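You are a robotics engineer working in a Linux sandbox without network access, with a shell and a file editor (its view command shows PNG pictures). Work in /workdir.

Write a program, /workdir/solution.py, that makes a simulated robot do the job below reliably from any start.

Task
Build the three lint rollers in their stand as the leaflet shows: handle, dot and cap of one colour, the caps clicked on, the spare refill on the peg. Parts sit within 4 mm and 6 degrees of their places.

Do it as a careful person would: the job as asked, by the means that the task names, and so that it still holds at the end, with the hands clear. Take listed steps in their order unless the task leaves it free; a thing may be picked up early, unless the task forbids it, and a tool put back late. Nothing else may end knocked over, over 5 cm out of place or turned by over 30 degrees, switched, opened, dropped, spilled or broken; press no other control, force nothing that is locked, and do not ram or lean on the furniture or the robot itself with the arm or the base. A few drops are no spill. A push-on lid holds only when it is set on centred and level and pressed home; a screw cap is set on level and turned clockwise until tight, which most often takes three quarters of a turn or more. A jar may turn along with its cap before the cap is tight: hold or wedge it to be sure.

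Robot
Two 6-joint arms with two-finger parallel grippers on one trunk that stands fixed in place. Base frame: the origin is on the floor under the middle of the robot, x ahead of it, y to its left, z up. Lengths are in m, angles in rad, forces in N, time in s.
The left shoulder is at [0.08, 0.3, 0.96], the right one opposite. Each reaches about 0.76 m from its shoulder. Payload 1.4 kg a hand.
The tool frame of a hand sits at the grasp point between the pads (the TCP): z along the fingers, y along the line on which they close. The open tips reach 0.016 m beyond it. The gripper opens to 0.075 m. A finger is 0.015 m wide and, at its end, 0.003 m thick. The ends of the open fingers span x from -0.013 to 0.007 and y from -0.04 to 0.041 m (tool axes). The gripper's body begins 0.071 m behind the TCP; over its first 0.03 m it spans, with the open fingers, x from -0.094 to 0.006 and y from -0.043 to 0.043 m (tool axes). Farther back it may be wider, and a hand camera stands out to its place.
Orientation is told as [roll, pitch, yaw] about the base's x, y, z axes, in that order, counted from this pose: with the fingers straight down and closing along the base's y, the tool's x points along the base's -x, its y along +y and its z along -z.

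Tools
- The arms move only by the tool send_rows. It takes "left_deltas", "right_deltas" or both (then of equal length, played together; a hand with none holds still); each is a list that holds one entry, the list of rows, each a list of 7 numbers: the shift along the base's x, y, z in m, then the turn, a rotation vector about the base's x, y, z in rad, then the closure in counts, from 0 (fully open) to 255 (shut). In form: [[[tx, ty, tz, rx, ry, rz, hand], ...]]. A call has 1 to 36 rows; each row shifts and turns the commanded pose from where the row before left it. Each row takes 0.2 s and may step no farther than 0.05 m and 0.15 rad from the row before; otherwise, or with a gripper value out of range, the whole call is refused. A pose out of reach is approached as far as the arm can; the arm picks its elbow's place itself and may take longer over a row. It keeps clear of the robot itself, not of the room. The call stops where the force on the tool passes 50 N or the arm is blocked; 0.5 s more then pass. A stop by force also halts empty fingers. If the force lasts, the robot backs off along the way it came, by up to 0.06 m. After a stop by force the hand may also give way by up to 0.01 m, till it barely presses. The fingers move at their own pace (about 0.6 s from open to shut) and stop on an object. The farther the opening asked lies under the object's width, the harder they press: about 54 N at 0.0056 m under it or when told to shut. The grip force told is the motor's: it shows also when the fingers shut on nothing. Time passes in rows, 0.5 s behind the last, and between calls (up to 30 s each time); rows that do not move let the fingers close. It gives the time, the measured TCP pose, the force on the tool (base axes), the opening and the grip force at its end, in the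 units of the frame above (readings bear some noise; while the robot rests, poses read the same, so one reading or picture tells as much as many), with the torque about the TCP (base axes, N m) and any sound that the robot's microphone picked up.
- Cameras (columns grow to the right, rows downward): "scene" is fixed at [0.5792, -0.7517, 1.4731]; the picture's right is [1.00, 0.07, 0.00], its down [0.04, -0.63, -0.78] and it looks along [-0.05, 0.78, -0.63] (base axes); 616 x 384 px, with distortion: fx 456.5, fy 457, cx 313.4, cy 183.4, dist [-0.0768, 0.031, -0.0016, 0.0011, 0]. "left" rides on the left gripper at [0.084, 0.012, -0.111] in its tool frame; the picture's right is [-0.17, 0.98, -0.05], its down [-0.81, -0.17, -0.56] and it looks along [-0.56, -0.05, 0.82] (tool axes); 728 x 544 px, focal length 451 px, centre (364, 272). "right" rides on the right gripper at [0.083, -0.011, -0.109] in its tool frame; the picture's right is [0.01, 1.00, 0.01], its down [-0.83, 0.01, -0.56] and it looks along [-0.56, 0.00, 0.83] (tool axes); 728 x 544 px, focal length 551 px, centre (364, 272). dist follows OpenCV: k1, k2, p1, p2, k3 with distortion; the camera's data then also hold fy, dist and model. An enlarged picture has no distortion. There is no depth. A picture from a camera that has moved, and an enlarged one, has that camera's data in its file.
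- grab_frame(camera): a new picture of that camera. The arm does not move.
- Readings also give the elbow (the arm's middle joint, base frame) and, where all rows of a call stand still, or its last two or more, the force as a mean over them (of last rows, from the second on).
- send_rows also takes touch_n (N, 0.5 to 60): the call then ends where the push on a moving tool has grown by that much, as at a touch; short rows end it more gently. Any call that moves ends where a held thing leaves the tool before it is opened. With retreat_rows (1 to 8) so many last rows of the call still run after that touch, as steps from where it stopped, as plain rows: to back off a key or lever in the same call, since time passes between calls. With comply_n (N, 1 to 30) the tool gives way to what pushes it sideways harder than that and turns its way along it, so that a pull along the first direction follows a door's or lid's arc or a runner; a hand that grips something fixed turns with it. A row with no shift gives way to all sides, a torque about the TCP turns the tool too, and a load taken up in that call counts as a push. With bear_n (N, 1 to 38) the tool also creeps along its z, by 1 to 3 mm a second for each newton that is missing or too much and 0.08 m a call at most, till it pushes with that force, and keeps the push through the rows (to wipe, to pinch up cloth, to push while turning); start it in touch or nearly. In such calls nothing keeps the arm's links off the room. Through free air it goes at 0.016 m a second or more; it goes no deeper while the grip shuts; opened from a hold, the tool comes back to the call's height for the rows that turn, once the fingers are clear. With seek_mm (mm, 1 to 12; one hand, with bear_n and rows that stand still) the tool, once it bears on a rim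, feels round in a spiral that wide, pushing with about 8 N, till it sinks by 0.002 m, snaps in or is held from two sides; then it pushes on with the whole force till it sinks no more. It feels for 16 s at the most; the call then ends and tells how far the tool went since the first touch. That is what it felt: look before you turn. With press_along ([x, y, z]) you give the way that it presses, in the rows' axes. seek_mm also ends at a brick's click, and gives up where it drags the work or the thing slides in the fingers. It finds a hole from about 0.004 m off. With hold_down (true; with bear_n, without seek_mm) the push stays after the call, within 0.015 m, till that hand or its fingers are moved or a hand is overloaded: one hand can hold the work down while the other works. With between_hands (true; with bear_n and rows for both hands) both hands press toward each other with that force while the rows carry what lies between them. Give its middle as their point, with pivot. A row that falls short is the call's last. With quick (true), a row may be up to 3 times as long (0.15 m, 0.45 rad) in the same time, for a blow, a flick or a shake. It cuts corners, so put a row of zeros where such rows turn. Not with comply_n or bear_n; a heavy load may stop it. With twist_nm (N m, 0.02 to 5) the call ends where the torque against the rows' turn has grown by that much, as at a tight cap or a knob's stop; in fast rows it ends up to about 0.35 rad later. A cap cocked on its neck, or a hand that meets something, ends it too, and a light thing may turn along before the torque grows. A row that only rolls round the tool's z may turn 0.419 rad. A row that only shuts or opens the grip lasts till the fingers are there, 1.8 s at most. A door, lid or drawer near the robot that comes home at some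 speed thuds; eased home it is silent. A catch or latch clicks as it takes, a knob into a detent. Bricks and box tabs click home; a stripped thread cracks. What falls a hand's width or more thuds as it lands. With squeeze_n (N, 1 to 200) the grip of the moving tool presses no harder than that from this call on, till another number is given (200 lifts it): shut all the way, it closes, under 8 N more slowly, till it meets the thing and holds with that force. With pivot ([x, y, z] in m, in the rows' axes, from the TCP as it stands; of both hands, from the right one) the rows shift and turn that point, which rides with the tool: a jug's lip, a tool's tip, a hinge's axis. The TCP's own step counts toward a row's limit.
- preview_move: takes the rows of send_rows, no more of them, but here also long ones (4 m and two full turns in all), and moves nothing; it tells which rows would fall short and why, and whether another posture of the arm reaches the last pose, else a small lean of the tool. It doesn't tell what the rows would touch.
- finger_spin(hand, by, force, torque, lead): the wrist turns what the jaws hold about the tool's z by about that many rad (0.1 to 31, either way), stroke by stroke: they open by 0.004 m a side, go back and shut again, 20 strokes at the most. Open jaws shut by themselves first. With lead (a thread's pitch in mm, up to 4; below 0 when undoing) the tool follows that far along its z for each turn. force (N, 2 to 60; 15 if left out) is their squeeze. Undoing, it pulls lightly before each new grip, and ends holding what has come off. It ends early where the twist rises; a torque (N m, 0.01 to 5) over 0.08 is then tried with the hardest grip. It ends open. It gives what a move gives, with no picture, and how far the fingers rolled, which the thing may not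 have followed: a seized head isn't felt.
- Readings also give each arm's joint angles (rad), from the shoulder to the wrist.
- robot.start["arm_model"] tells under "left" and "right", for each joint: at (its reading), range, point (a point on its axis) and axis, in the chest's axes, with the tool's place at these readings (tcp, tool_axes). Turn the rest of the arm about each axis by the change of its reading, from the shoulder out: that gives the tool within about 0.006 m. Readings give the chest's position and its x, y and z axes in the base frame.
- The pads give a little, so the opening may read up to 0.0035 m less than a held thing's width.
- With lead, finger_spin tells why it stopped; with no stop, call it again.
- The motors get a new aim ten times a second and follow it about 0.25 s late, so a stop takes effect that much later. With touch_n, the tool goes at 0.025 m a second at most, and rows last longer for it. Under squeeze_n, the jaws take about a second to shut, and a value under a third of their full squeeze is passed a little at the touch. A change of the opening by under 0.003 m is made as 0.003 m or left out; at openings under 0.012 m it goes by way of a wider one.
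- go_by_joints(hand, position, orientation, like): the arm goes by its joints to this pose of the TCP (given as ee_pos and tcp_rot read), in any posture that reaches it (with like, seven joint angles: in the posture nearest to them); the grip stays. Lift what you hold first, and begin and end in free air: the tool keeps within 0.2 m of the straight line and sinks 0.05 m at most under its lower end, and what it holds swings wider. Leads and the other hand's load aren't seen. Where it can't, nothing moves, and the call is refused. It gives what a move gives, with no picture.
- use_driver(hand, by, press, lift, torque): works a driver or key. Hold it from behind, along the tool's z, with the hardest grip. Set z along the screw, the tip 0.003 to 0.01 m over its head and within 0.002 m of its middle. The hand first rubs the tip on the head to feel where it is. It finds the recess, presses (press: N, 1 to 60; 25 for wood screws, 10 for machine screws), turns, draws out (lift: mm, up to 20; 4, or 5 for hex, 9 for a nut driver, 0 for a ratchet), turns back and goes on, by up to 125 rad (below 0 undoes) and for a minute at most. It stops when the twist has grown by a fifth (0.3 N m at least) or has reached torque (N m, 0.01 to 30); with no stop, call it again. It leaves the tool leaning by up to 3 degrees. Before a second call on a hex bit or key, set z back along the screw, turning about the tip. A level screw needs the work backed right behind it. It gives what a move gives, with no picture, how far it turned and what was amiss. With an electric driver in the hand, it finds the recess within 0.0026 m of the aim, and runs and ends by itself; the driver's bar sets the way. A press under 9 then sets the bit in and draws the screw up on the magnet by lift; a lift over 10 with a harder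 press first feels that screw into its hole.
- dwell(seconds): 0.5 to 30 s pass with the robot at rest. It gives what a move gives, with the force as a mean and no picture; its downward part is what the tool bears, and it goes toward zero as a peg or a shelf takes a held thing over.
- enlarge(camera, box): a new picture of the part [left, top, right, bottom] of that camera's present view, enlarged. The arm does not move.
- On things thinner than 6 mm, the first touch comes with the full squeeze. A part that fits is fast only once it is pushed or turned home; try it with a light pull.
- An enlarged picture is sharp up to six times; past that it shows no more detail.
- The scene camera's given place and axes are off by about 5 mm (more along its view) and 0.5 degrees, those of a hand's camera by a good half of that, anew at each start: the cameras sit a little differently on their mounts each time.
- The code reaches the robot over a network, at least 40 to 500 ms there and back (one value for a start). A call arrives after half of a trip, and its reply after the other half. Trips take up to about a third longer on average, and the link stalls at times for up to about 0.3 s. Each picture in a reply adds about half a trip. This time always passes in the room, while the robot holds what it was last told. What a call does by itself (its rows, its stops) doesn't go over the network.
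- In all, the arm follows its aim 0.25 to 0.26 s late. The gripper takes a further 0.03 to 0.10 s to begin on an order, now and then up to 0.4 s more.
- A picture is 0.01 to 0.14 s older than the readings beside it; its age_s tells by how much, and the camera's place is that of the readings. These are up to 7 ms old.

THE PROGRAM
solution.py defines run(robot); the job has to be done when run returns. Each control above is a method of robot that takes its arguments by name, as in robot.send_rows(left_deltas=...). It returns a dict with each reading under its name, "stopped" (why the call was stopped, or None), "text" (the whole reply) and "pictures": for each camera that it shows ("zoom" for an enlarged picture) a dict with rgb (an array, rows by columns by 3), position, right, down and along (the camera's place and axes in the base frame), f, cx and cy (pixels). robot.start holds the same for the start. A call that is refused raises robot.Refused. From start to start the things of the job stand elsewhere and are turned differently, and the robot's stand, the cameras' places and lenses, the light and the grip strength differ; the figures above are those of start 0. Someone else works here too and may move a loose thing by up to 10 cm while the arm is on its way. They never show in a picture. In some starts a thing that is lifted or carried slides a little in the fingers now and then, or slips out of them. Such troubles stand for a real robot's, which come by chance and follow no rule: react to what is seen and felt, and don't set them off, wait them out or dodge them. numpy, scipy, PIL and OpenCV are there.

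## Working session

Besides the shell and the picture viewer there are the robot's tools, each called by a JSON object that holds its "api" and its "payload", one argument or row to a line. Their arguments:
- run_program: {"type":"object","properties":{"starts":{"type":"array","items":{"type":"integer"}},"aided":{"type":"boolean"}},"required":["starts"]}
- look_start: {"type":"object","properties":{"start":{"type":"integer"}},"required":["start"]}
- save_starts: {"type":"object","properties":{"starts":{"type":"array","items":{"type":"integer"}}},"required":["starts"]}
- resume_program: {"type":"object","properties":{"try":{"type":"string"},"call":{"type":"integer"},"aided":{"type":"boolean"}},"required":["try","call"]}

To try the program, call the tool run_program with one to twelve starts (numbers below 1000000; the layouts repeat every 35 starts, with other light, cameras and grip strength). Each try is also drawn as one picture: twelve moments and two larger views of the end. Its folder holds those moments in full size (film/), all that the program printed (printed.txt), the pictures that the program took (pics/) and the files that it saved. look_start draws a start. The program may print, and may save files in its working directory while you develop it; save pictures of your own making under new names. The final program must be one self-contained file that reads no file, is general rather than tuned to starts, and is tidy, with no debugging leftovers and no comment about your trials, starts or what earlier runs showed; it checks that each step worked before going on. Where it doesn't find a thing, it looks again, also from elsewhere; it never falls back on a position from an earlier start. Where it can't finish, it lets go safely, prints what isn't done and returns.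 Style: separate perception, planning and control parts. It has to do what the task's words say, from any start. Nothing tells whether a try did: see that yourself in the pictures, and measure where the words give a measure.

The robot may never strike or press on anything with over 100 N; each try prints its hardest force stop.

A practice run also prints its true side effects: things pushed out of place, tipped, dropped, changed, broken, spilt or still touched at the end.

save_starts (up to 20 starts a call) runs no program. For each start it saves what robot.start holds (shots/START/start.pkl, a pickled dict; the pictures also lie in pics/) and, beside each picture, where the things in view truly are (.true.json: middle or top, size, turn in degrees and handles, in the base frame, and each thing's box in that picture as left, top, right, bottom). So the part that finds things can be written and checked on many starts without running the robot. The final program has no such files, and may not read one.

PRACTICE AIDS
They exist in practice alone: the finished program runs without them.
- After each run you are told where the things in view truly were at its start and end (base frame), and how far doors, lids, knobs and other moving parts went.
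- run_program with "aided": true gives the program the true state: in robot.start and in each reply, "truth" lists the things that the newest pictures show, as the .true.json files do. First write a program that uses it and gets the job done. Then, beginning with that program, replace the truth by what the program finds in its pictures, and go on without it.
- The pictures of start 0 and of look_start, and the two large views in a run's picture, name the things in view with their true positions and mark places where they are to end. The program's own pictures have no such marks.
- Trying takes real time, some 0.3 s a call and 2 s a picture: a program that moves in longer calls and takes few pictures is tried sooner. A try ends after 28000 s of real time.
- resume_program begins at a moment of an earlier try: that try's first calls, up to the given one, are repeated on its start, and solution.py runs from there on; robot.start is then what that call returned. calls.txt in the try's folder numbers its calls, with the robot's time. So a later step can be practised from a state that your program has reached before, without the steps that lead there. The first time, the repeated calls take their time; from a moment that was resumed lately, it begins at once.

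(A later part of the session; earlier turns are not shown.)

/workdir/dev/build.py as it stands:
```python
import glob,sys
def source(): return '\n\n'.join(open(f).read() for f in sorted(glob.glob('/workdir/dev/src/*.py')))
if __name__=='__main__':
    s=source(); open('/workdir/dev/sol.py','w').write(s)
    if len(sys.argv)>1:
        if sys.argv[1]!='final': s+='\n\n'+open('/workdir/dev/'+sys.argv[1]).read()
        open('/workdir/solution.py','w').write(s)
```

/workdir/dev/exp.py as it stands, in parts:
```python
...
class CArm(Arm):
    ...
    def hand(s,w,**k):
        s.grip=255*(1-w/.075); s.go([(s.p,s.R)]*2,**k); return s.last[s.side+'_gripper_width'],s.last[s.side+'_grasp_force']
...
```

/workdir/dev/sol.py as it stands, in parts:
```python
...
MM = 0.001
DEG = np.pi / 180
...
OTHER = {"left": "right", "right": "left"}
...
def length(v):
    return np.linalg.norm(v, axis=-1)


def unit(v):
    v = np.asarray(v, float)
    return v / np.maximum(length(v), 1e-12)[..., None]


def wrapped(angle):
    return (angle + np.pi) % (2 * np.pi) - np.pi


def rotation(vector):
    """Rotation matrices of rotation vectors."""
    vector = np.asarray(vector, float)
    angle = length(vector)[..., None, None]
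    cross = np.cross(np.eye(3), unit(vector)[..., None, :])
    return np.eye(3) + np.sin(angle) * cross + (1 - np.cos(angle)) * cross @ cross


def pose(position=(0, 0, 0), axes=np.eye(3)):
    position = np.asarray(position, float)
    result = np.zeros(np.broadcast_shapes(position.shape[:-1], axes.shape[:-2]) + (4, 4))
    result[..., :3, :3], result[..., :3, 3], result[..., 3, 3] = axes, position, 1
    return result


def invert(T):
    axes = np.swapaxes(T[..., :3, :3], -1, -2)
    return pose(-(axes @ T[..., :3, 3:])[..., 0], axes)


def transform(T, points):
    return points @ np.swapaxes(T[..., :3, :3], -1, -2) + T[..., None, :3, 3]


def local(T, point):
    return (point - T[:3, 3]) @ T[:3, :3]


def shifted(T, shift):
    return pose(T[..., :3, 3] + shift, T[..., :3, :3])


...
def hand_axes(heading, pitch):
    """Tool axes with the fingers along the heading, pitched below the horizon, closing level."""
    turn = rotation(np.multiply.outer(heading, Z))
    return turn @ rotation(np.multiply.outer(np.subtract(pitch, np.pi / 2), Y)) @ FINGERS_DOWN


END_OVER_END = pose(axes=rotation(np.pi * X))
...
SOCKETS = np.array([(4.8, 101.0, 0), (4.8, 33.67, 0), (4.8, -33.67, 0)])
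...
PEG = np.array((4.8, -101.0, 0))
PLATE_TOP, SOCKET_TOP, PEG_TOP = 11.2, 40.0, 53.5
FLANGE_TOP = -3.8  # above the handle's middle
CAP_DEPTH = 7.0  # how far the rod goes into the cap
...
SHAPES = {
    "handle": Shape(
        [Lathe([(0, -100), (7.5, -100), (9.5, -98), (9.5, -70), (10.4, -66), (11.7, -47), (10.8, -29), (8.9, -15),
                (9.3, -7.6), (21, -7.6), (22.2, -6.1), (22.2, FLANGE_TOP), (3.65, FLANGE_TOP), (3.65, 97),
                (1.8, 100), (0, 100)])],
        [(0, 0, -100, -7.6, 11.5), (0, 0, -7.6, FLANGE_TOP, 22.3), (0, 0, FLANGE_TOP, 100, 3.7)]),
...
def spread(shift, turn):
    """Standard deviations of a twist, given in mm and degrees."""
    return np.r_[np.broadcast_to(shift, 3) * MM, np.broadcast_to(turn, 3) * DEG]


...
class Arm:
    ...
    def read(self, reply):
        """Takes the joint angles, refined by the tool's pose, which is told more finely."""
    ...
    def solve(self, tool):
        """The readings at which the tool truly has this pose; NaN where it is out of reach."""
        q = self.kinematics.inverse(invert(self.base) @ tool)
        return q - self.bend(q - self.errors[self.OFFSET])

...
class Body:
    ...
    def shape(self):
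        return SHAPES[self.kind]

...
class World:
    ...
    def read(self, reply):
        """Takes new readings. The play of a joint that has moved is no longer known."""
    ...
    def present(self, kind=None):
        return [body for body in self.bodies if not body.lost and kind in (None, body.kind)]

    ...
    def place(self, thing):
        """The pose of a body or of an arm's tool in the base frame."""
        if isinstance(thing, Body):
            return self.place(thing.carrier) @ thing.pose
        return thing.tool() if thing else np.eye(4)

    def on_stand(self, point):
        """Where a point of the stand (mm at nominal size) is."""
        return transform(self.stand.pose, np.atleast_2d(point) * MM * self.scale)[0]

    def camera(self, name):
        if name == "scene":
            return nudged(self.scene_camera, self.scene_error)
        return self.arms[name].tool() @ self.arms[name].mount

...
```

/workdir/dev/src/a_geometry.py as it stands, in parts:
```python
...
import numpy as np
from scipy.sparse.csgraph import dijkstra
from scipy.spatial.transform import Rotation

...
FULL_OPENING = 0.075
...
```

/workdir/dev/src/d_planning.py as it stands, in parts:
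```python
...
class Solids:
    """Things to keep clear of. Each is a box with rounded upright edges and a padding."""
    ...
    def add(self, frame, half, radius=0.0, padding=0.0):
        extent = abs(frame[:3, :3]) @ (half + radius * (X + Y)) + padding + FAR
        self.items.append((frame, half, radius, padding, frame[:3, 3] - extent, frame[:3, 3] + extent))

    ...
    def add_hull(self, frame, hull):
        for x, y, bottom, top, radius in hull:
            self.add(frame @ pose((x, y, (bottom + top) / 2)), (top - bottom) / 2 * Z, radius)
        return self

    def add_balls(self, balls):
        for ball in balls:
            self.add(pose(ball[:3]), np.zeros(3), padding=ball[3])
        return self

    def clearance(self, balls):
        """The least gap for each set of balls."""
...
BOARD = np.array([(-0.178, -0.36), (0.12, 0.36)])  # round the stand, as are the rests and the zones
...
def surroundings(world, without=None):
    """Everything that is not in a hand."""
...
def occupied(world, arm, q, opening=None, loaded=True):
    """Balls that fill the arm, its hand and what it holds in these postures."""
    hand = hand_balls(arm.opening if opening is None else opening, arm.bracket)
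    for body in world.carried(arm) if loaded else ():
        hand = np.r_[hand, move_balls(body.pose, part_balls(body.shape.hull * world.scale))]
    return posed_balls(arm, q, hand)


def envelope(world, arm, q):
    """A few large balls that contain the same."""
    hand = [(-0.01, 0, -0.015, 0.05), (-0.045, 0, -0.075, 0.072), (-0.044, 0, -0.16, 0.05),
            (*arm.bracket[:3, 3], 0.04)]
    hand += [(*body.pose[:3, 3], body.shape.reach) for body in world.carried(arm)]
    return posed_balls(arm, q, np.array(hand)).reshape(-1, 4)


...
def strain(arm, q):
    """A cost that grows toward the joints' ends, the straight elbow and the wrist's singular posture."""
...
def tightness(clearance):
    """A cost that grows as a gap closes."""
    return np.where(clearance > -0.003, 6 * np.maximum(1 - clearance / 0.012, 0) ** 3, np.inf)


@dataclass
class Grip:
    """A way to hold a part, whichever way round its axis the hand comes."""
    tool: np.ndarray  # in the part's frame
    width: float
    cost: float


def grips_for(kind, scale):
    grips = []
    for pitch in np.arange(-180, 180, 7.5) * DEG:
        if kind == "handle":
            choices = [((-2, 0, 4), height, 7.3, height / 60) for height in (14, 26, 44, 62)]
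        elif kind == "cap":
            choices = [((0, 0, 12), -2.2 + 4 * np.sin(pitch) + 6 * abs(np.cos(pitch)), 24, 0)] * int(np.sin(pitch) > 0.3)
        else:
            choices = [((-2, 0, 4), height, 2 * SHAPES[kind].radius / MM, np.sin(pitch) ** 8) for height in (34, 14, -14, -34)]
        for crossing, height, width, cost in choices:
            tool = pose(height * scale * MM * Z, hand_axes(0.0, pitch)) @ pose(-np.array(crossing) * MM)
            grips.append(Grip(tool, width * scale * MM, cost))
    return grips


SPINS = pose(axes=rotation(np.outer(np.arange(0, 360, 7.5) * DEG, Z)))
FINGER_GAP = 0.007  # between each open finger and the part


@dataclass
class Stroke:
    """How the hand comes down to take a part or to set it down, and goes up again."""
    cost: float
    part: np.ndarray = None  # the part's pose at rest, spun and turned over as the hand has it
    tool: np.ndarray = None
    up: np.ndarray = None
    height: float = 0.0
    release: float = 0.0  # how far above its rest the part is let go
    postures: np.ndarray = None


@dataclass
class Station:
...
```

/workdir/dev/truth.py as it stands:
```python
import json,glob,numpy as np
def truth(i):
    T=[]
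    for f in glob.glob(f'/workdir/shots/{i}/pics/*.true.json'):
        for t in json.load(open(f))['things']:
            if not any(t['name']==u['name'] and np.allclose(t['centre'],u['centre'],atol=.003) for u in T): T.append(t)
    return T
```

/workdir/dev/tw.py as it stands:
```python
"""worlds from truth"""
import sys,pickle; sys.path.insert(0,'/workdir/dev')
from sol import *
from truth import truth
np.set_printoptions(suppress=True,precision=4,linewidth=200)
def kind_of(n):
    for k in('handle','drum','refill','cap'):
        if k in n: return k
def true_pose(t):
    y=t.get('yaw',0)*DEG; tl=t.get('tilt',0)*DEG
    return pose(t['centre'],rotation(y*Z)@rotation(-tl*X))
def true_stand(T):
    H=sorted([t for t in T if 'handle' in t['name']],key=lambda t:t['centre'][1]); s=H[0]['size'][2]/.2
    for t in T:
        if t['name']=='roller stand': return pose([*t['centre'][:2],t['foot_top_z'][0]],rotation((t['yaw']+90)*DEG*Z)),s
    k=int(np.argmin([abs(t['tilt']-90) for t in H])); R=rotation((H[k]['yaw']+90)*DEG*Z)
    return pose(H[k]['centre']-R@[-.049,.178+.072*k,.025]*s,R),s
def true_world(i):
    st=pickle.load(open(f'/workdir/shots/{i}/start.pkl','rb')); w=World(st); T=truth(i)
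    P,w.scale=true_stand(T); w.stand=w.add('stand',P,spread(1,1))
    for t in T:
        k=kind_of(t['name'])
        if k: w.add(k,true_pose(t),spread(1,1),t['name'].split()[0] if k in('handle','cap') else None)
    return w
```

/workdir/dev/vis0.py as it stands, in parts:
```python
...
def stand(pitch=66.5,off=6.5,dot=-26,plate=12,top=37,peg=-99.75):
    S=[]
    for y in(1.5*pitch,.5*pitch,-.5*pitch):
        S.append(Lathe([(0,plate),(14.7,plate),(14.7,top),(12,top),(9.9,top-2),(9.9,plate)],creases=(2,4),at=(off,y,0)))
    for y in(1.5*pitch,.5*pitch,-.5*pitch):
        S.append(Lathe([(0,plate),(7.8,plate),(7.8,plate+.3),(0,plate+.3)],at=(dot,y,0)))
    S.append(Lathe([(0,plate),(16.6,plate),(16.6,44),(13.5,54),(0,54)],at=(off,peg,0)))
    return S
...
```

```bash
cd /workdir && python3 - <<'EOF'
p='/workdir/dev/src/d_planning.py'; s=open(p).read()
a=s.index('@dataclass\nclass Grip:')
s=s[:a]+'''@dataclass
class Grip:
    """A way to hold a part, whichever way round its axis the hand comes."""
    tool: np.ndarray  # in the part's frame
    width: float
    cost: float = 0.0


def grips_for(kind, scale):
    """Each grip has the part's axis cross a point of the pads at some height and pitch."""
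    grips = []
    for pitch in np.arange(-180, 180, 3 if kind in ("handle", "cap") else 6) * DEG:
        if kind == "handle":
            choices = [((-2, 0, 5), height, 7.3, height / 80) for height in (15, 26, 42, 62)]
        elif kind == "cap":
            above_disc = -2.0 + 4 * np.sin(pitch) + 6 * abs(np.cos(pitch))
            choices = [((0, 0, 12), above_disc, 24, 0)] if np.sin(pitch) > 0.4 else []
        else:
            width, awkward = 2 * SHAPES[kind].radius / MM, min((pitch - 0.6) ** 2, 1)
            choices = [((-2, 0, 4), height, width, awkward + (height < 20) / 4) for height in (32, 14, -14, -32)]
        for crossing, height, width, cost in choices:
            tool = pose(height * scale * MM * Z, hand_axes(0.0, pitch)) @ pose(-np.array(crossing) * MM)
            grips.append(Grip(tool, width * scale * MM, cost))
    return grips


@dataclass
class Station:
    """A place where a part is taken or let go."""
    pose: np.ndarray
    height: float  # how far the hand has to rise to be free
    releases: tuple = (0.0,)  # heights at which the part may be let go
    either_end: bool = False
    pressed: bool = False
    in_air: bool = False


def resting_station(body, place, either_end=False):
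    if abs(place[2, 2]) < 0.7:
        level = unit(np.cross(Z, place[:3, 2]))
        return Station(pose(place[:3, 3], np.c_[np.cross(level, place[:3, 2]), level, place[:3, 2]]), 0.06)
    return Station(place, min(0.035 + 1.6 * body.shape.top, 0.11), either_end=either_end)


@dataclass
class Stroke:
    """How the hand comes down to a station and goes up again."""
    cost: float
    station: Station = None
    part: np.ndarray = None  # the station's pose, spun and turned over as the hand has the part
    up: np.ndarray = None
    release: float = 0.0
    postures: np.ndarray = None  # from the lowest to the highest


SPINS = pose(axes=rotation(np.outer(np.arange(0, 360, 7.5) * DEG, Z)))
FINGER_GAP = 0.007  # between each open finger and the part


def plan_strokes(world, arm, body, grips, station, solids):
    """For each grip, the best stroke at the station."""
    if not grips:
        return []
    parts = station.pose @ (np.r_[SPINS, END_OVER_END @ SPINS] if station.either_end else SPINS)
    tools = parts @ np.array([grip.tool for grip in grips])[:, None]
    ups = -tools[..., :3, 2] if station.in_air else unit(Z - tools[..., :3, 1] * tools[..., 2:3, 1])
    leans = (1 - ups[..., 2]) * (not station.in_air)
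    levels = np.r_[station.releases, np.linspace(station.releases[-1], station.height, 4)[1:]]
    usable = (leans < 0.2) & np.isfinite(strain(arm, arm.solve(tools)))
    itself = Solids().add_hull(station.pose, body.shape.hull * world.scale)
    strokes = [Stroke(np.inf)] * len(grips)
    for index in np.flatnonzero(usable.any(axis=1)):
        part, tool, up, lean = (values[usable[index]] for values in (parts, tools[index], ups[index], leans[index]))
        q = np.nan_to_num(arm.solve(shifted(tool[:, None], levels[:, None] * up[:, None])))
        balls = occupied(world, arm, q, grips[index].width + 2 * FINGER_GAP, loaded=False)
        costs = strain(arm, q) + tightness(solids.clearance(balls))
        costs[itself.clearance(balls) < 0.0015] = np.inf
        costs = np.maximum.accumulate(costs[:, ::-1], axis=1)[:, ::-1][:, :len(station.releases)]
        costs += np.square(station.releases) / 0.025 ** 2
        costs += (10 * lean + 0.3 * (q[:, 0, 4] - np.pi / 2) ** 2 + 0.1 * q[:, 0, 5] ** 2)[:, None]
        if station.pressed:
            costs += 4 * length(tool[:, None, :2, 2]) ** 4
        best, release = np.unravel_index(costs.argmin(), costs.shape)
        strokes[index] = Stroke(costs[best, release], station, part[best], up[best], station.releases[release], q[best])
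    return strokes


@dataclass
class Carry:
    """One arm takes a part, unless it holds it already, and lets it go elsewhere."""
    cost: float
    arm: Arm = None
    grip: Grip = None
    take: Stroke = None
    put: Stroke = None


def plan_carry(world, body, source, goal, arms, solids):
    best = Carry(np.inf)
    for arm in arms:
        if source is None:
            takes = [(Grip(invert(body.pose), arm.opening), Stroke(0.0))]
        else:
            grips = grips_for(body.kind, world.scale)
            takes = zip(grips, plan_strokes(world, arm, body, grips, source, solids))
        takes = [(grip, take) for grip, take in takes if grip.cost + take.cost < best.cost]
        for (grip, take), put in zip(takes, plan_strokes(world, arm, body, [grip for grip, _ in takes], goal, solids)):
            if grip.cost + take.cost + put.cost < best.cost:
                best = Carry(grip.cost + take.cost + put.cost, arm, grip, take, put)
    return best


def plan_takeover(world, body, station, goal, giver, posture):
    solids = surroundings(world, without=body).add_balls(occupied(world, giver, posture, 0.03, loaded=False))
    return plan_carry(world, body, station, goal, [world.arms[OTHER[giver.side]]], solids)


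def regrip_stations(world, body, solids):
    """Free spots on the board to stand the part on, then poses in the air to pass it to the other hand."""
    between_arms = np.array([0.43, 0, world.stand.pose[2, 3] + 0.31])
    if body.kind != "handle":
        grid = np.mgrid[tuple(slice(low + 0.035, high - 0.035, 0.01) for low, high in BOARD.T * world.scale)]
        spots = transform(world.stand.pose, np.pad(grid.reshape(2, -1).T, ((0, 0), (0, 1))))
        ring = np.r_[rotation(np.outer(np.arange(12) * np.pi / 6, Z)) @ X * 0.04, [np.zeros(3)]] + 0.012 * Z
        spots = spots[solids.clearance(np.pad(spots[:, None] + ring, ((0, 0), (0, 0), (0, 1)))) > 0.0115]
        for _ in range(10):
            if len(spots):
                spot = spots[length(spots - between_arms).argmin()]
                spots = spots[length(spots - spot) > 0.07]
                yield resting_station(body, pose(spot + body.shape.top * world.scale * Z), body.kind != "cap")
    for tilt, ahead in itertools.product((0, 45, -45, 90, -90, 135, -135, 180), (0.05, 0.12)):
        yield Station(pose(between_arms + ahead * X, rotation(tilt * DEG * X)), 0.06, in_air=True)


REGRIP_COST = 3.0


def plan_route(world, body, goal, regrip=True):
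    """The first carry of the cheapest way to the goal, straight or with one change of grip."""
    solids = surroundings(world, without=body)
    held = isinstance(body.carrier, Arm)
    source = None if held else resting_station(body, world.place(body))
    arms = [body.carrier] if held else world.arms.values()
    best = plan_carry(world, body, source, goal, arms, solids)
    for station in regrip_stations(world, body, solids) if regrip else ():
        if best.cost < REGRIP_COST + 2.5:
            break
        first = plan_carry(world, body, source, station, arms, solids)
        first.cost += REGRIP_COST + 2 * station.in_air * (body.kind != "handle")
        if first.cost < best.cost:
            if station.in_air:
                first.cost += plan_takeover(world, body, station, goal, first.arm, first.put.postures[0]).cost
            else:
                first.cost += plan_carry(world, body, station, goal, world.arms.values(), solids).cost
            best = min(best, first, key=lambda carry: carry.cost)
    return best


LEVERS = np.array([0.55, 0.55, 0.45, 0.28, 0.25, 0.15])  # how far each joint moves the hand per radian


def plan_path(world, arm, goal):
    """Postures that lead to the goal, found on a random roadmap whose edges are checked as they are needed."""
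    other = world.arms[OTHER[arm.side]]
    solids = surroundings(world).add_balls(envelope(world, other, other.joints))
    ends = np.array([arm.joints, goal])
    gaps = solids.clearance(occupied(world, arm, ends))

    def is_free(q):
        needed = (gaps - 0.003 + 0.12 * length((q[:, None] - ends) * LEVERS)).min(axis=1).clip(None, 0.025)
        return solids.clearance(occupied(world, arm, q)) > needed

    def is_open(a, b):
        return is_free(np.linspace(a, b, 2 + int(length((b - a) * LEVERS) / 0.012))).all()

    if is_open(*ends):
        return [goal]
    random = np.random.default_rng(0)
    raised = [shifted(arm.tool(q), random.normal((-0.02, 0, 0.07), 0.045, (70, 3))) for q in ends]
    between = ends[0] + random.random((250, 1)) * (ends[1] - ends[0]) + random.normal(0, 0.3, (250, 6))
    nodes = np.r_[arm.solve(np.concatenate(raised)), between]
    nodes = nodes[np.isfinite(strain(arm, nodes))]
    nodes = np.r_[ends, nodes[is_free(nodes)]]
    lengths = length((nodes[:, None] - nodes) * LEVERS)
    lengths, checked = lengths + lengths ** 2 + 0.1, set()
    for _ in range(500):
        before = dijkstra(lengths, indices=1, return_predecessors=True)[1]
        path = [0]
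        while path[-1] > 1 or path == [0]:
            path.append(before[path[-1]])
        if path[-1] < 0:
            break
        for a, b in itertools.pairwise(path):
            if (a, b) not in checked and not is_open(nodes[a], nodes[b]):
                lengths[a, b] = lengths[b, a] = 0
                break
            checked.add((a, b))
        else:
            return list(nodes[path[1:]])
    return None


def resting_posture(arm):
    """Drawn back and raised at the arm's own side."""
    return arm.solve(pose(arm.kinematics.points[1] + (0.27, 0, 0.13), hand_axes(0.0, 1.0)))


def plan_view(world, arm, target, heading=None, elevation=0.8, distance=0.3, roll=0.0, reserved=()):
    """A posture whose camera sees the target freely, as nearly as can be from the wished direction."""
    other = world.arms[OTHER[arm.side]]
    grid = np.meshgrid(np.arange(-120, 121, 12) * DEG, np.arange(10, 90, 10) * DEG, distance * np.array([0.75, 1, 1.3]),
                       (-0.2, 0, 0.2))
    headings, elevations, distances, nods = (values.ravel() for values in grid)
    eyes = target - distances[:, None] * hand_axes(headings, elevations)[..., 2]
    cameras = pose(eyes, hand_axes(headings, elevations + nods) @ rotation((np.pi / 2 + roll) * Z))
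    q = arm.solve(cameras @ invert(arm.mount))
    costs = (strain(arm, q) + 3 * (elevations - elevation) ** 2 + 6 * np.log(distances / distance) ** 2 + 8 * nods ** 2
             + 0.5 * length((q - arm.joints) * LEVERS))
    if heading is not None:
        costs += 2 * wrapped(headings - heading) ** 2
    order = np.argsort(costs)[:np.isfinite(costs).sum()]
    postures = np.array([other.joints, *reserved])
    free = surroundings(world).add_balls(envelope(world, other, postures)).clearance(occupied(world, arm, q[order]))
    sight = np.linspace(eyes[order], target + 0.04 * unit(eyes[order] - target), 25, axis=1)
    screens = surroundings(world).add_balls(occupied(world, other, postures[-1], loaded=False))
    seen = screens.clearance(np.pad(sight, ((0, 0), (0, 0), (0, 1)))) > 0.008
    ranking = np.where(free > 0.025, costs[order] + 5 * ~seen, np.inf)
    return q[order[ranking.argmin()]] if np.isfinite(ranking).any() else None
'''
open(p,'w').write(s)
EOF
cat > dev/feas.py <<'EOF'
from tw import *
import time
def pit(T): return np.degrees(np.arctan2(-T[2,2],-T[2,0]))
for i in map(int,sys.argv[1:]):
    w=true_world(i); s=w.scale; out=[]; t0=time.time()
    def goal(kind,k):
        base=SOCKETS[k] if k<3 else PEG
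        z={'handle':PLATE_TOP+100,'drum':PLATE_TOP+100+FLANGE_TOP+48,'cap':PLATE_TOP+200-CAP_DEPTH+7.7}; z['refill']=z['drum'] if k<3 else PLATE_TOP+48
        P=pose(w.on_stand(base+z[kind]*Z))
        if kind=='handle': return Station(P,.10,(.002,.012))
        if kind=='cap': return Station(P,.035,pressed=True)
        return Station(P,.118*s if k<3 else .06,(.002,.012,.025,.045) if k<3 else (.002,.012),True)
    for kind,n in(('handle',3),('drum',3),('refill',3),('cap',3),('refill',1)):
        for k in (range(3) if n==3 else [3]):
            col=('orange','teal','blue',None)[k]; g=goal(kind,k)
            for a in w.arms.values(): a.joints=resting_posture(a)
            C=[(plan_route(w,b,g,False),b) for b in w.present(kind) if b.carrier is None and b.colour in(None,col)]
            c,b=min(C,key=lambda c:c[0].cost); c=plan_route(w,b,g); x=''
            if c.arm:
                a=c.arm; o=w.arms[OTHER[a.side]]; p1=plan_path(w,a,c.take.postures[-1]); a.joints=c.take.postures[-1]; a.opening=c.grip.width; w.put(b,invert(c.grip.tool),spread(1,1),a)
                v=plan_view(w,o,g.pose[:3,3]+[0,0,{'handle':-.06,'cap':0}.get(kind,.06)],np.pi/2*(1 if o.side=='right' else -1)*.7,.35,.27,reserved=c.put.postures)
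                if v is not None: o.joints=v; d=w.camera(o.side)[:3,2]; x=f'v{np.degrees(np.arctan2(d[1],d[0])):.0f}'
                else: x='NOVIEW'
                p2=plan_path(w,a,c.put.postures[-1]); x+=f"p{len(p1) if p1 else 'NO'}{len(p2) if p2 else 'NO'}"
            out.append(f"{kind[0]}{k}:"+(f"{c.arm.side[0].upper()}{pit(c.put.part@c.grip.tool):.0f}/{c.cost:.1f}"+('' if c.put.station is g else 'AIR' if c.put.station.in_air else 'TAB')+x if c.arm else 'NONE'))
            w.put(b,invert(w.stand.pose)@g.pose,spread(1,1),w.stand)
    print(i,f'{time.time()-t0:.0f}s',' '.join(out),flush=True)
EOF
python3 dev/build.py; cd dev; export OMP_NUM_THREADS=1 OPENBLAS_NUM_THREADS=1; (python3 feas.py 0 1 2 3 9 > /tmp/a.txt & python3 feas.py 10 12 15 16 17 > /tmp/b.txt; wait); cat /tmp/a.txt /tmp/b.txt
```

```text
0 23s h0:L0/1.4v72p13 h1:L-3/1.3v60p13 h2:L-3/0.8v60p13 d0:L36/0.0NOVIEWp12 d1:L24/0.1NOVIEWp22 d2:R24/0.1v-60p12 r0:L18/0.1NOVIEWp12 r1:R24/0.3v-60p13 r2:R30/0.0v-60p12 c0:L57/1.5v60p1NO c1:L51/1.8v60p14 c2:R45/2.1v-48p34 r3:R30/0.0v-60p11
1 27s h0:L-12/3.2v60p12 h1:L-21/3.0v60p14 h2:L-27/1.7v60p1NO d0:R36/0.1v-60p12 d1:R42/0.1v-60p12 d2:R36/0.2v-60p12 r0:R30/0.1v-60p12 r1:R42/0.3v-60p13 r2:R42/0.1v-60p12 c0:R51/2.2v-60p13 c1:R57/1.7v-60p24 c2:R60/1.6v-60p24 r3:R30/0.1v-60p11
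2 30s h0:L9/0.7v60p12 h1:L6/0.6v60p13 h2:L3/0.5v60p13 d0:R42/0.5v-60p12 d1:R48/0.3v-60p12 d2:R138/3.7v-60p12 r0:R42/0.1v-60p12 r1:R48/0.1v-60p12 r2:R48/0.1v-72p12 c0:L63/1.1v60p23 c1:R63/1.1v-60p23 c2:R42/2.7v-60p13 r3:R48/0.7v-48p12
3 75s h0:L-12/5.7AIRNOVIEWp13 h1:L-12/5.1AIRNOVIEWp14 h2:L-12/4.6v60p13 d0:L18/0.1NOVIEWp12 d1:R42/3.2TABv-60p11 d2:R30/0.4v-60p12 r0:L30/0.0NOVIEWp12 r1:L24/0.2NOVIEWp12 r2:R24/0.1v-60p12 c0:R39/8.1TABv-48p13 c1:L48/1.9v60p13 c2:L42/2.3v60p13 r3:R30/0.1v-60p11
9 31s h0:L-3/2.4v60p13 h1:L-6/1.6v60p13 h2:L-6/1.1v60p12 d0:L30/0.0NOVIEWp12 d1:R36/0.1v-60p12 d2:NONE r0:R24/0.3v-60p13 r1:R36/0.2v-60p12 r2:R42/0.2v-60p12 c0:L51/1.9v60p13 c1:R51/1.9v-60p12 c2:R57/1.6v-60p23 r3:R42/0.5v-60p11
10 32s h0:L2/4.4AIRv72p11 h1:L-21/3.2v60p14 h2:L-24/1.9v48p13 d0:R24/0.1v-60p12 d1:R36/0.1v-60p12 d2:R36/0.0v-60p12 r0:R24/0.3v-60p12 r1:R30/0.1v-60p12 r2:R36/0.1v-60p12 c0:R27/4.4v-60p12 c1:R45/2.2v-60p12 c2:R51/1.8v-72p14 r3:R36/0.2v-60p11
12 28s h0:L-6/2.0v60p12 h1:L-9/1.2v60p12 h2:L-9/0.7v48p13 d0:L24/0.1NOVIEWp12 d1:R36/0.1v-60p12 d2:R36/0.0v-60p12 r0:R24/0.2v-60p12 r1:R30/0.1v-60p12 r2:R36/0.0v-60p12 c0:R42/9.0v-60p22 c1:R48/1.8v-60p12 c2:R54/1.5v-72p33 r3:R42/0.4v-60p11
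15 23s h0:L3/0.8v60p13 h1:L0/0.8v60p13 h2:L0/0.4v60p13 d0:R30/0.3v-60p12 d1:R36/0.1v-60p12 d2:R24/0.1v-60p12 r0:L24/0.1NOVIEWp12 r1:R30/0.3v-72p12 r2:R36/0.0v-60p12 c0:R54/5.4TABv-60p13 c1:L51/1.6v72p23 c2:R51/1.6v-60p13 r3:R42/0.2v-48p11
16 25s h0:L-12/5.3v72p13 h1:L-18/3.6v60p14 h2:L-21/2.0v60p13 d0:R30/0.1v-60p12 d1:L24/0.2v72p1NO d2:R42/0.3v-60p12 r0:R30/0.2v-60p12 r1:R36/0.2v-60p12 r2:R36/0.0v-60p12 c0:R45/2.4v-60p13 c1:R51/1.8v-60p13 c2:R57/1.6v-60p13 r3:R36/0.1v-60p11
17 30s h0:L-6/1.6v60p13 h1:L-6/1.5v60p13 h2:L-6/0.7v60p13 d0:L30/0.1NOVIEWp12 d1:R42/0.4v-60p13 d2:NONE r0:R24/0.2v-60p12 r1:R36/0.2v-60p13 r2:R42/0.4v-60p12 c0:R42/2.4v-60p13 c1:R51/1.8v-60p12 c2:R57/1.5v-72p13 r3:R126/1.6v-48p12
```

```bash
cd /workdir/dev && cat > f3.py <<'EOF'
from tw import *
import sol
def pit(T): return np.degrees(np.arctan2(-T[2,2],-T[2,0]))
for i in (9,17):
  w=true_world(i); print('layout',i,w.stand.pose[:3,3],w.scale)
  for b in w.present():
      if b.kind!='stand' and not(b.kind in('drum','refill') and abs(b.pose[2,2])<.5): b.lost=True
  for b in w.present()[1:]:
    print(b,b.pose[:3,3],b.pose[:3,2],local(w.stand.pose,b.pose[:3,3]))
    G=grips_for(b.kind,w.scale); a=w.arms['right']
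    for name in('all','nokeep','alone'):
        K=sol.KEEP_OUT
        if name!='all': sol.KEEP_OUT=[]
        oth=[o for o in w.present()[1:] if o is not b] if name=='alone' else []
        for o in oth: o.lost=True
        S=plan_strokes(w,a,b,G,resting_station(b,b.pose),surroundings(w,b)); sol.KEEP_OUT=K
        for o in oth: o.lost=False
        print(name,[(round(pit(g.tool)),round(g.tool[2,3]*1000),round(float(s.cost),1)) for g,s in zip(G,S) if s.cost<99])
  st=list(regrip_stations(w,b,surroundings(w,b)))
  for t in st[:10]:
    S=plan_strokes(w,a,b,G,t,surroundings(w,b)); print(t.pose[:3,3],[(round(pit(g.tool)),round(float(s.cost),1)) for g,s in zip(G,S) if s.cost<99 and g.tool[2,3]>.022 and pit(g.tool)>100])
EOF
python3 f3.py; python3 - <<'EOF'
import cv2,numpy as np
a=cv2.imread('/workdir/shots/17/pics/000_scene.png') if __import__('os').path.exists('/workdir/shots/17/pics/000_scene.png') else None
b=cv2.imread('/workdir/shots/9/pics/000_scene.png')
cv2.imwrite('/tmp/m.png',np.hstack([cv2.resize(a[60:200,240:440],None,fx=4,fy=4,interpolation=cv2.INTER_CUBIC),cv2.resize(b,(898,560))]))
EOF
```

```text
layout 9 [ 0.549  -0.0528  0.7502] 0.99
drum [ 0.728 -0.255  0.764] [ 0.9992 -0.0174  0.0349] [ 0.196  -0.1858  0.0138]
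all [(-48, -18, 5.7), (-48, -36, 6.6), (-42, -18, 1.2), (-42, -36, 1.4), (-36, -36, 1.8)]
nokeep [(-48, 10, 5.0), (-48, -18, 5.7), (-48, -36, 6.6), (-42, -18, 1.2), (-42, -36, 1.4), (-36, -36, 1.8)]
alone [(-48, 10, 5.0), (-48, -18, 5.7), (-48, -36, 6.6), (-42, -18, 1.2), (-42, -36, 1.4), (-36, -36, 1.8)]
[ 0.4316 -0.0038  0.7978] [(102, 1.0), (108, 0.8), (114, 0.6), (120, 0.6), (126, 0.6), (132, 0.6), (138, 0.6), (144, 0.7), (150, 0.8), (156, 1.1)]
[0.4277 0.0668 0.7978] [(102, 3.1), (108, 1.7), (114, 1.3), (120, 1.0), (126, 0.8), (132, 0.7), (138, 0.7), (144, 0.7), (150, 0.9), (156, 1.1), (162, 2.5)]
[ 0.4155 -0.0726  0.7978] [(102, 0.5), (108, 0.5), (114, 0.5), (120, 0.4), (126, 0.4), (132, 0.5), (138, 0.5), (144, 0.6), (150, 0.7), (156, 0.9), (162, 1.3)]
[ 0.4501 -0.1359  0.7978] [(102, 0.5), (108, 0.5), (114, 0.5), (120, 0.4), (126, 0.5), (132, 0.5), (138, 0.5), (144, 0.6), (150, 0.7), (156, 0.9), (162, 1.4)]
[0.5144 0.1396 0.7978] []
[ 0.396  -0.1813  0.7978] [(102, 0.4), (108, 0.4), (114, 0.4), (120, 0.4), (126, 0.4), (132, 0.4), (138, 0.5), (144, 0.5), (150, 0.6), (156, 0.8), (162, 1.1)]
[ 0.4631 -0.2173  0.7978] [(102, 0.5), (108, 0.5), (114, 0.4), (120, 0.4), (126, 0.4), (132, 0.5), (138, 0.5), (144, 0.6), (150, 0.7), (156, 0.9), (162, 1.3)]
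[0.5304 0.2084 0.7978] []
[ 0.3998 -0.2519  0.7978] [(102, 0.3), (108, 0.3), (114, 0.3), (120, 0.4), (126, 0.4), (132, 0.4), (138, 0.4), (144, 0.5), (150, 0.6), (156, 0.8), (162, 1.2)]
[ 0.5311 -0.2433  0.7978] [(102, 1.0), (108, 0.8), (114, 0.6), (120, 0.6), (126, 0.6), (132, 0.6), (138, 0.6), (144, 0.7), (150, 0.8), (156, 1.0), (162, 1.6)]
layout 17 [ 0.5552 -0.0731  0.7474] 1.025
drum [ 0.718 -0.397  0.759] [-0.9925  0.1219  0.    ] [ 0.185  -0.3117  0.0116]
all []
nokeep []
alone [(132, 37, 1.9), (132, 19, 2.0), (132, -10, 2.6), (138, 37, 2.1), (138, 19, 2.3), (144, 37, 2.6)]
refill [ 0.731 -0.356  0.767] [-0.955   0.292   0.0523] [ 0.1951 -0.2699  0.0196]
all [(120, 37, 8.3), (120, 19, 10.0), (126, 37, 8.9)]
nokeep [(120, 37, 8.3), (120, 19, 10.0), (126, 37, 8.9)]
alone [(120, 37, 8.3), (120, 19, 10.0), (126, 37, 0.0), (126, 19, 0.1), (126, -10, 0.9), (132, 37, 0.1), (132, 19, 0.4), (138, 37, 0.4), (138, 19, 6.2), (144, 37, 10.1)]
[0.4327 0.0016 0.7966] [(102, 1.1), (108, 0.8), (114, 0.7), (120, 0.6), (126, 0.6), (132, 0.6), (138, 0.6), (144, 0.7), (150, 0.8), (156, 1.1), (162, 6.9)]
[ 0.4178 -0.0675  0.7966] [(102, 0.6), (108, 0.5), (114, 0.5), (120, 0.5), (126, 0.5), (132, 0.5), (138, 0.5), (144, 0.6), (150, 0.7), (156, 0.9), (162, 1.5)]
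[ 0.4536 -0.1302  0.7966] [(102, 0.6), (108, 0.5), (114, 0.5), (120, 0.5), (126, 0.5), (132, 0.5), (138, 0.5), (144, 0.6), (150, 0.7), (156, 0.9), (162, 1.4)]
[0.5109 0.1164 0.7966] []
[ 0.4002 -0.1766  0.7966] [(102, 0.4), (108, 0.4), (114, 0.4), (120, 0.4), (126, 0.4), (132, 0.4), (138, 0.5), (144, 0.5), (150, 0.6), (156, 0.8), (162, 1.2)]
[0.5258 0.1856 0.7966] []
[0.6206 0.1088 0.7966] []
[ 0.4572 -0.2207  0.7966] [(102, 0.5), (108, 0.4), (114, 0.4), (120, 0.4), (126, 0.4), (132, 0.5), (138, 0.5), (144, 0.6), (150, 0.7), (156, 0.9), (162, 1.3)]
[ 0.3946 -0.2564  0.7966] [(102, 0.3), (108, 0.3), (114, 0.3), (120, 0.4), (126, 0.4), (132, 0.4), (138, 0.4), (144, 0.5), (150, 0.6), (156, 0.8), (162, 1.2), (168, 8.7)]
[0.5207 0.2561 0.7966] []
```

View /tmp/m.png

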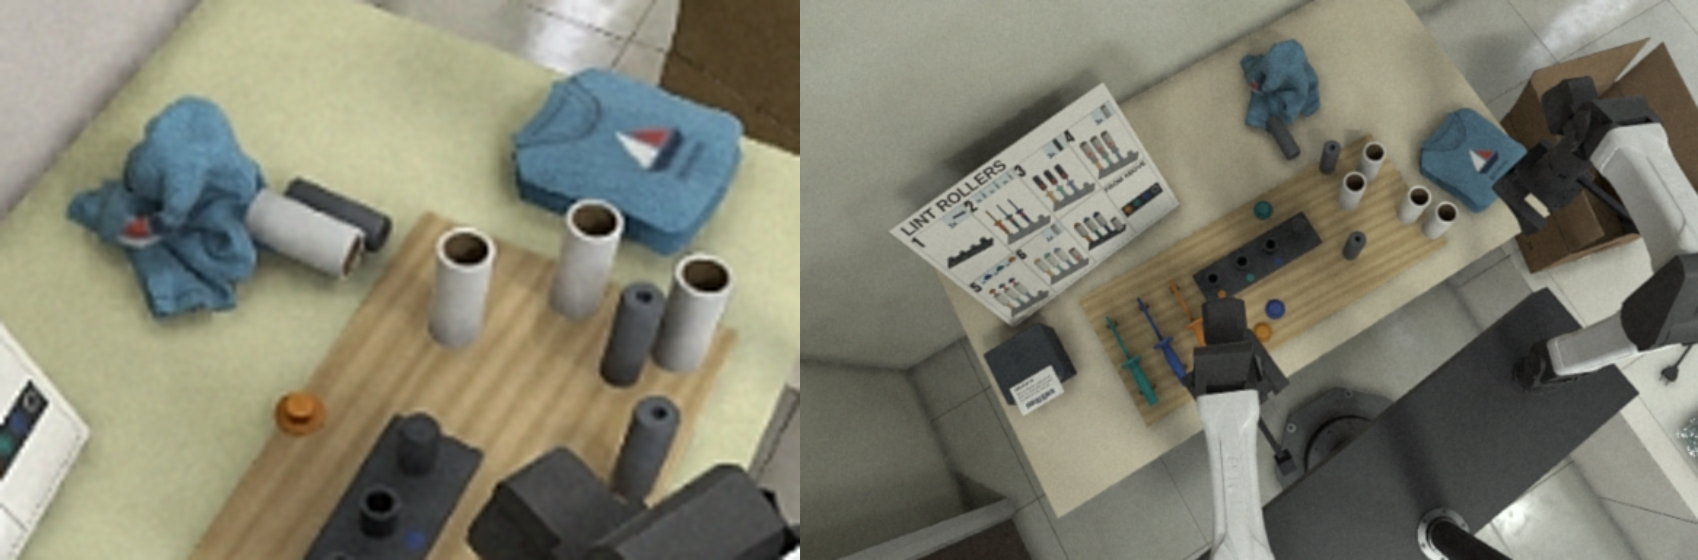

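```bash
cd /workdir && python3 - <<'EOF'
p='/workdir/dev/src/d_planning.py'; s=open(p).read()
a=s.index('def plan_path('); b=s.index('def resting_posture')
s=s[:a]+'''def plan_path(world, arm, goal):
    """Postures that lead to the goal. Trees grow at random from both ends till they meet; then detours are cut."""
    other = world.arms[OTHER[arm.side]]
    solids = surroundings(world).add_balls(envelope(world, other, other.joints))
    ends = np.array([arm.joints, goal])
    gaps = solids.clearance(occupied(world, arm, ends))
    random = np.random.default_rng(0)

    def advance(a, b):
        """The farthest free posture on the way from a to b, and whether that is b."""
        q = np.linspace(a, b, 2 + int(length((b - a) * LEVERS) / 0.012))
        needed = (0.7 * gaps - 0.003 + 0.1 * length((q[:, None] - ends) * LEVERS)).min(axis=1).clip(None, 0.022)
        blocked = np.flatnonzero(solids.clearance(occupied(world, arm, q)) < needed + min(gaps.min(), 0))
        return (q[max(blocked[0] - 2, 0)], False) if len(blocked) else (b, True)

    def extend(tree, target):
        branch = min(tree, key=lambda path: length((path[-1] - target) * LEVERS))
        tip, reached = advance(branch[-1], target)
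        tree.append(branch + [tip])
        return reached

    trees = [[[q]] for q in ends]
    met = extend(trees[0], goal)
    for turn in range(600):
        if met:
            break
        root, share = ends[turn % 2], random.random() ** 2
        raised = shifted(arm.tool(root + share * (ends[1 - turn % 2] - root)), random.normal((-0.02, 0, 0.08), 0.04))
        target = arm.solve(raised) + random.normal(0, 0.4, 6) * turn / 600
        if np.isfinite(strain(arm, target)):
            extend(trees[turn % 2], target)
            met = extend(trees[1 - turn % 2], trees[turn % 2][-1][-1])
    if not met:
        return None
    nodes, path = trees[0][-1][1:] + trees[1][-1][::-1], [arm.joints]
    while nodes:
        farthest = next((k for k in reversed(range(len(nodes))) if advance(path[-1], nodes[k])[1]), 0)
        path, nodes = path + [nodes[farthest]], nodes[farthest + 1:]
    return path[1:]


'''+s[b:]
# finger gap as a choice
s=s.replace('''FINGER_GAP = 0.007  # between each open finger and the part
''','''FINGER_GAPS = {0.008: 0.0, 0.004: 2.5}  # between each open finger and the part, and the cost of each
''')
s=s.replace('''    for index in np.flatnonzero(usable.any(axis=1)):
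''','''    for index, (gap, gap_cost) in itertools.product(np.flatnonzero(usable.any(axis=1)), FINGER_GAPS.items()):
        if strokes[index].cost < gap_cost:
            continue
        opening = grips[index].width + 2 * gap
''')
s=s.replace("grips[index].width + 2 * FINGER_GAP, loaded","opening, loaded")
s=s.replace("costs = strain(arm, q) + tightness(solids.clearance(balls))","costs = gap_cost + strain(arm, q) + tightness(solids.clearance(balls))")
s=s.replace('''        strokes[index] = Stroke(costs[best, release], station, part[best], up[best], station.releases[release], q[best])
''','''        if costs[best, release] < strokes[index].cost:
            strokes[index] = Stroke(costs[best, release], station, part[best], up[best], station.releases[release],
                                    opening, q[best])
''')
s=s.replace('''    release: float = 0.0
    postures''','''    release: float = 0.0
    opening: float = FULL_OPENING
    postures''')
open(p,'w').write(s)
p='/workdir/dev/src/a_geometry.py'; s=open(p).read()
s=s.replace("from scipy.sparse.csgraph import dijkstra\n","")
open(p,'w').write(s)
EOF
python3 dev/build.py; cd dev; export OMP_NUM_THREADS=1 OPENBLAS_NUM_THREADS=1; (python3 feas.py 0 1 2 > /tmp/a.txt & python3 feas.py 10 12 16 > /tmp/b.txt; wait); cat /tmp/a.txt /tmp/b.txt
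```

```text
0 36s h0:L0/1.4v72p12 h1:L-3/1.3v60p14 h2:L-3/0.8v60p14 d0:L36/0.0NOVIEWp12 d1:L24/0.1NOVIEWp12 d2:R24/0.1v-60p12 r0:L18/0.1NOVIEWp12 r1:R24/0.3v-60p12 r2:R30/0.0v-60p12 c0:L57/1.5v60p16 c1:L51/1.8v60p13 c2:R45/2.1v-48p25 r3:R36/0.0v-60p11
1 39s h0:L-12/3.3v60p12 h1:L-21/3.1v60p12 h2:L-27/1.7v60p12 d0:R36/0.2v-60p12 d1:R42/0.1v-60p12 d2:R42/0.1v-60p12 r0:R30/0.1v-60p12 r1:R42/0.4v-60p12 r2:R42/0.1v-60p12 c0:R51/2.2v-60p12 c1:R57/1.7v-60p23 c2:R60/1.6v-60p23 r3:R36/0.1v-60p11
2 40s h0:L9/0.7v60p12 h1:L6/0.6v60p13 h2:L3/0.5v60p15 d0:R42/0.5v-60p12 d1:R48/0.3v-60p12 d2:R138/3.7v-60p11 r0:R42/0.1v-60p12 r1:R48/0.1v-60p12 r2:R48/0.1v-60p12 c0:L63/1.1v60p23 c1:R63/1.1v-60p22 c2:R42/2.8v-60p13 r3:R48/0.7v-48p12
10 48s h0:L11/4.2AIRv72p11 h1:L-21/3.2v60p12 h2:L-24/1.9v48p13 d0:R24/0.1v-60p12 d1:R36/0.1v-60p12 d2:R36/0.0v-60p12 r0:R24/0.3v-60p12 r1:R30/0.2v-60p12 r2:R36/0.1v-48p12 c0:R27/4.4v-60p13 c1:R45/2.2v-60p12 c2:R51/1.8v-72p14 r3:R36/0.2v-60p11
12 40s h0:L-6/2.0v60p12 h1:L-9/1.2v60p13 h2:L-9/0.7v48p13 d0:L24/0.1NOVIEWp12 d1:R36/0.1v-60p12 d2:R36/0.0v-60p12 r0:R30/0.2v-60p12 r1:R30/0.1v-60p12 r2:R36/0.0v-60p12 c0:R42/9.0v-60p23 c1:R48/1.8v-60p12 c2:R54/1.5v-72p23 r3:R42/0.4v-60p11
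16 34s h0:L-12/5.3v72p12 h1:L-18/3.6v60p14 h2:L-21/2.0v60p14 d0:R30/0.1v-60p12 d1:L24/0.2v72p14 d2:R42/0.3v-60p12 r0:R30/0.2v-60p12 r1:R36/0.3v-60p12 r2:R36/0.0v-60p12 c0:R45/2.4v-60p12 c1:R51/1.8v-60p14 c2:R57/1.6v-60p13 r3:R36/0.1v-60p11
```

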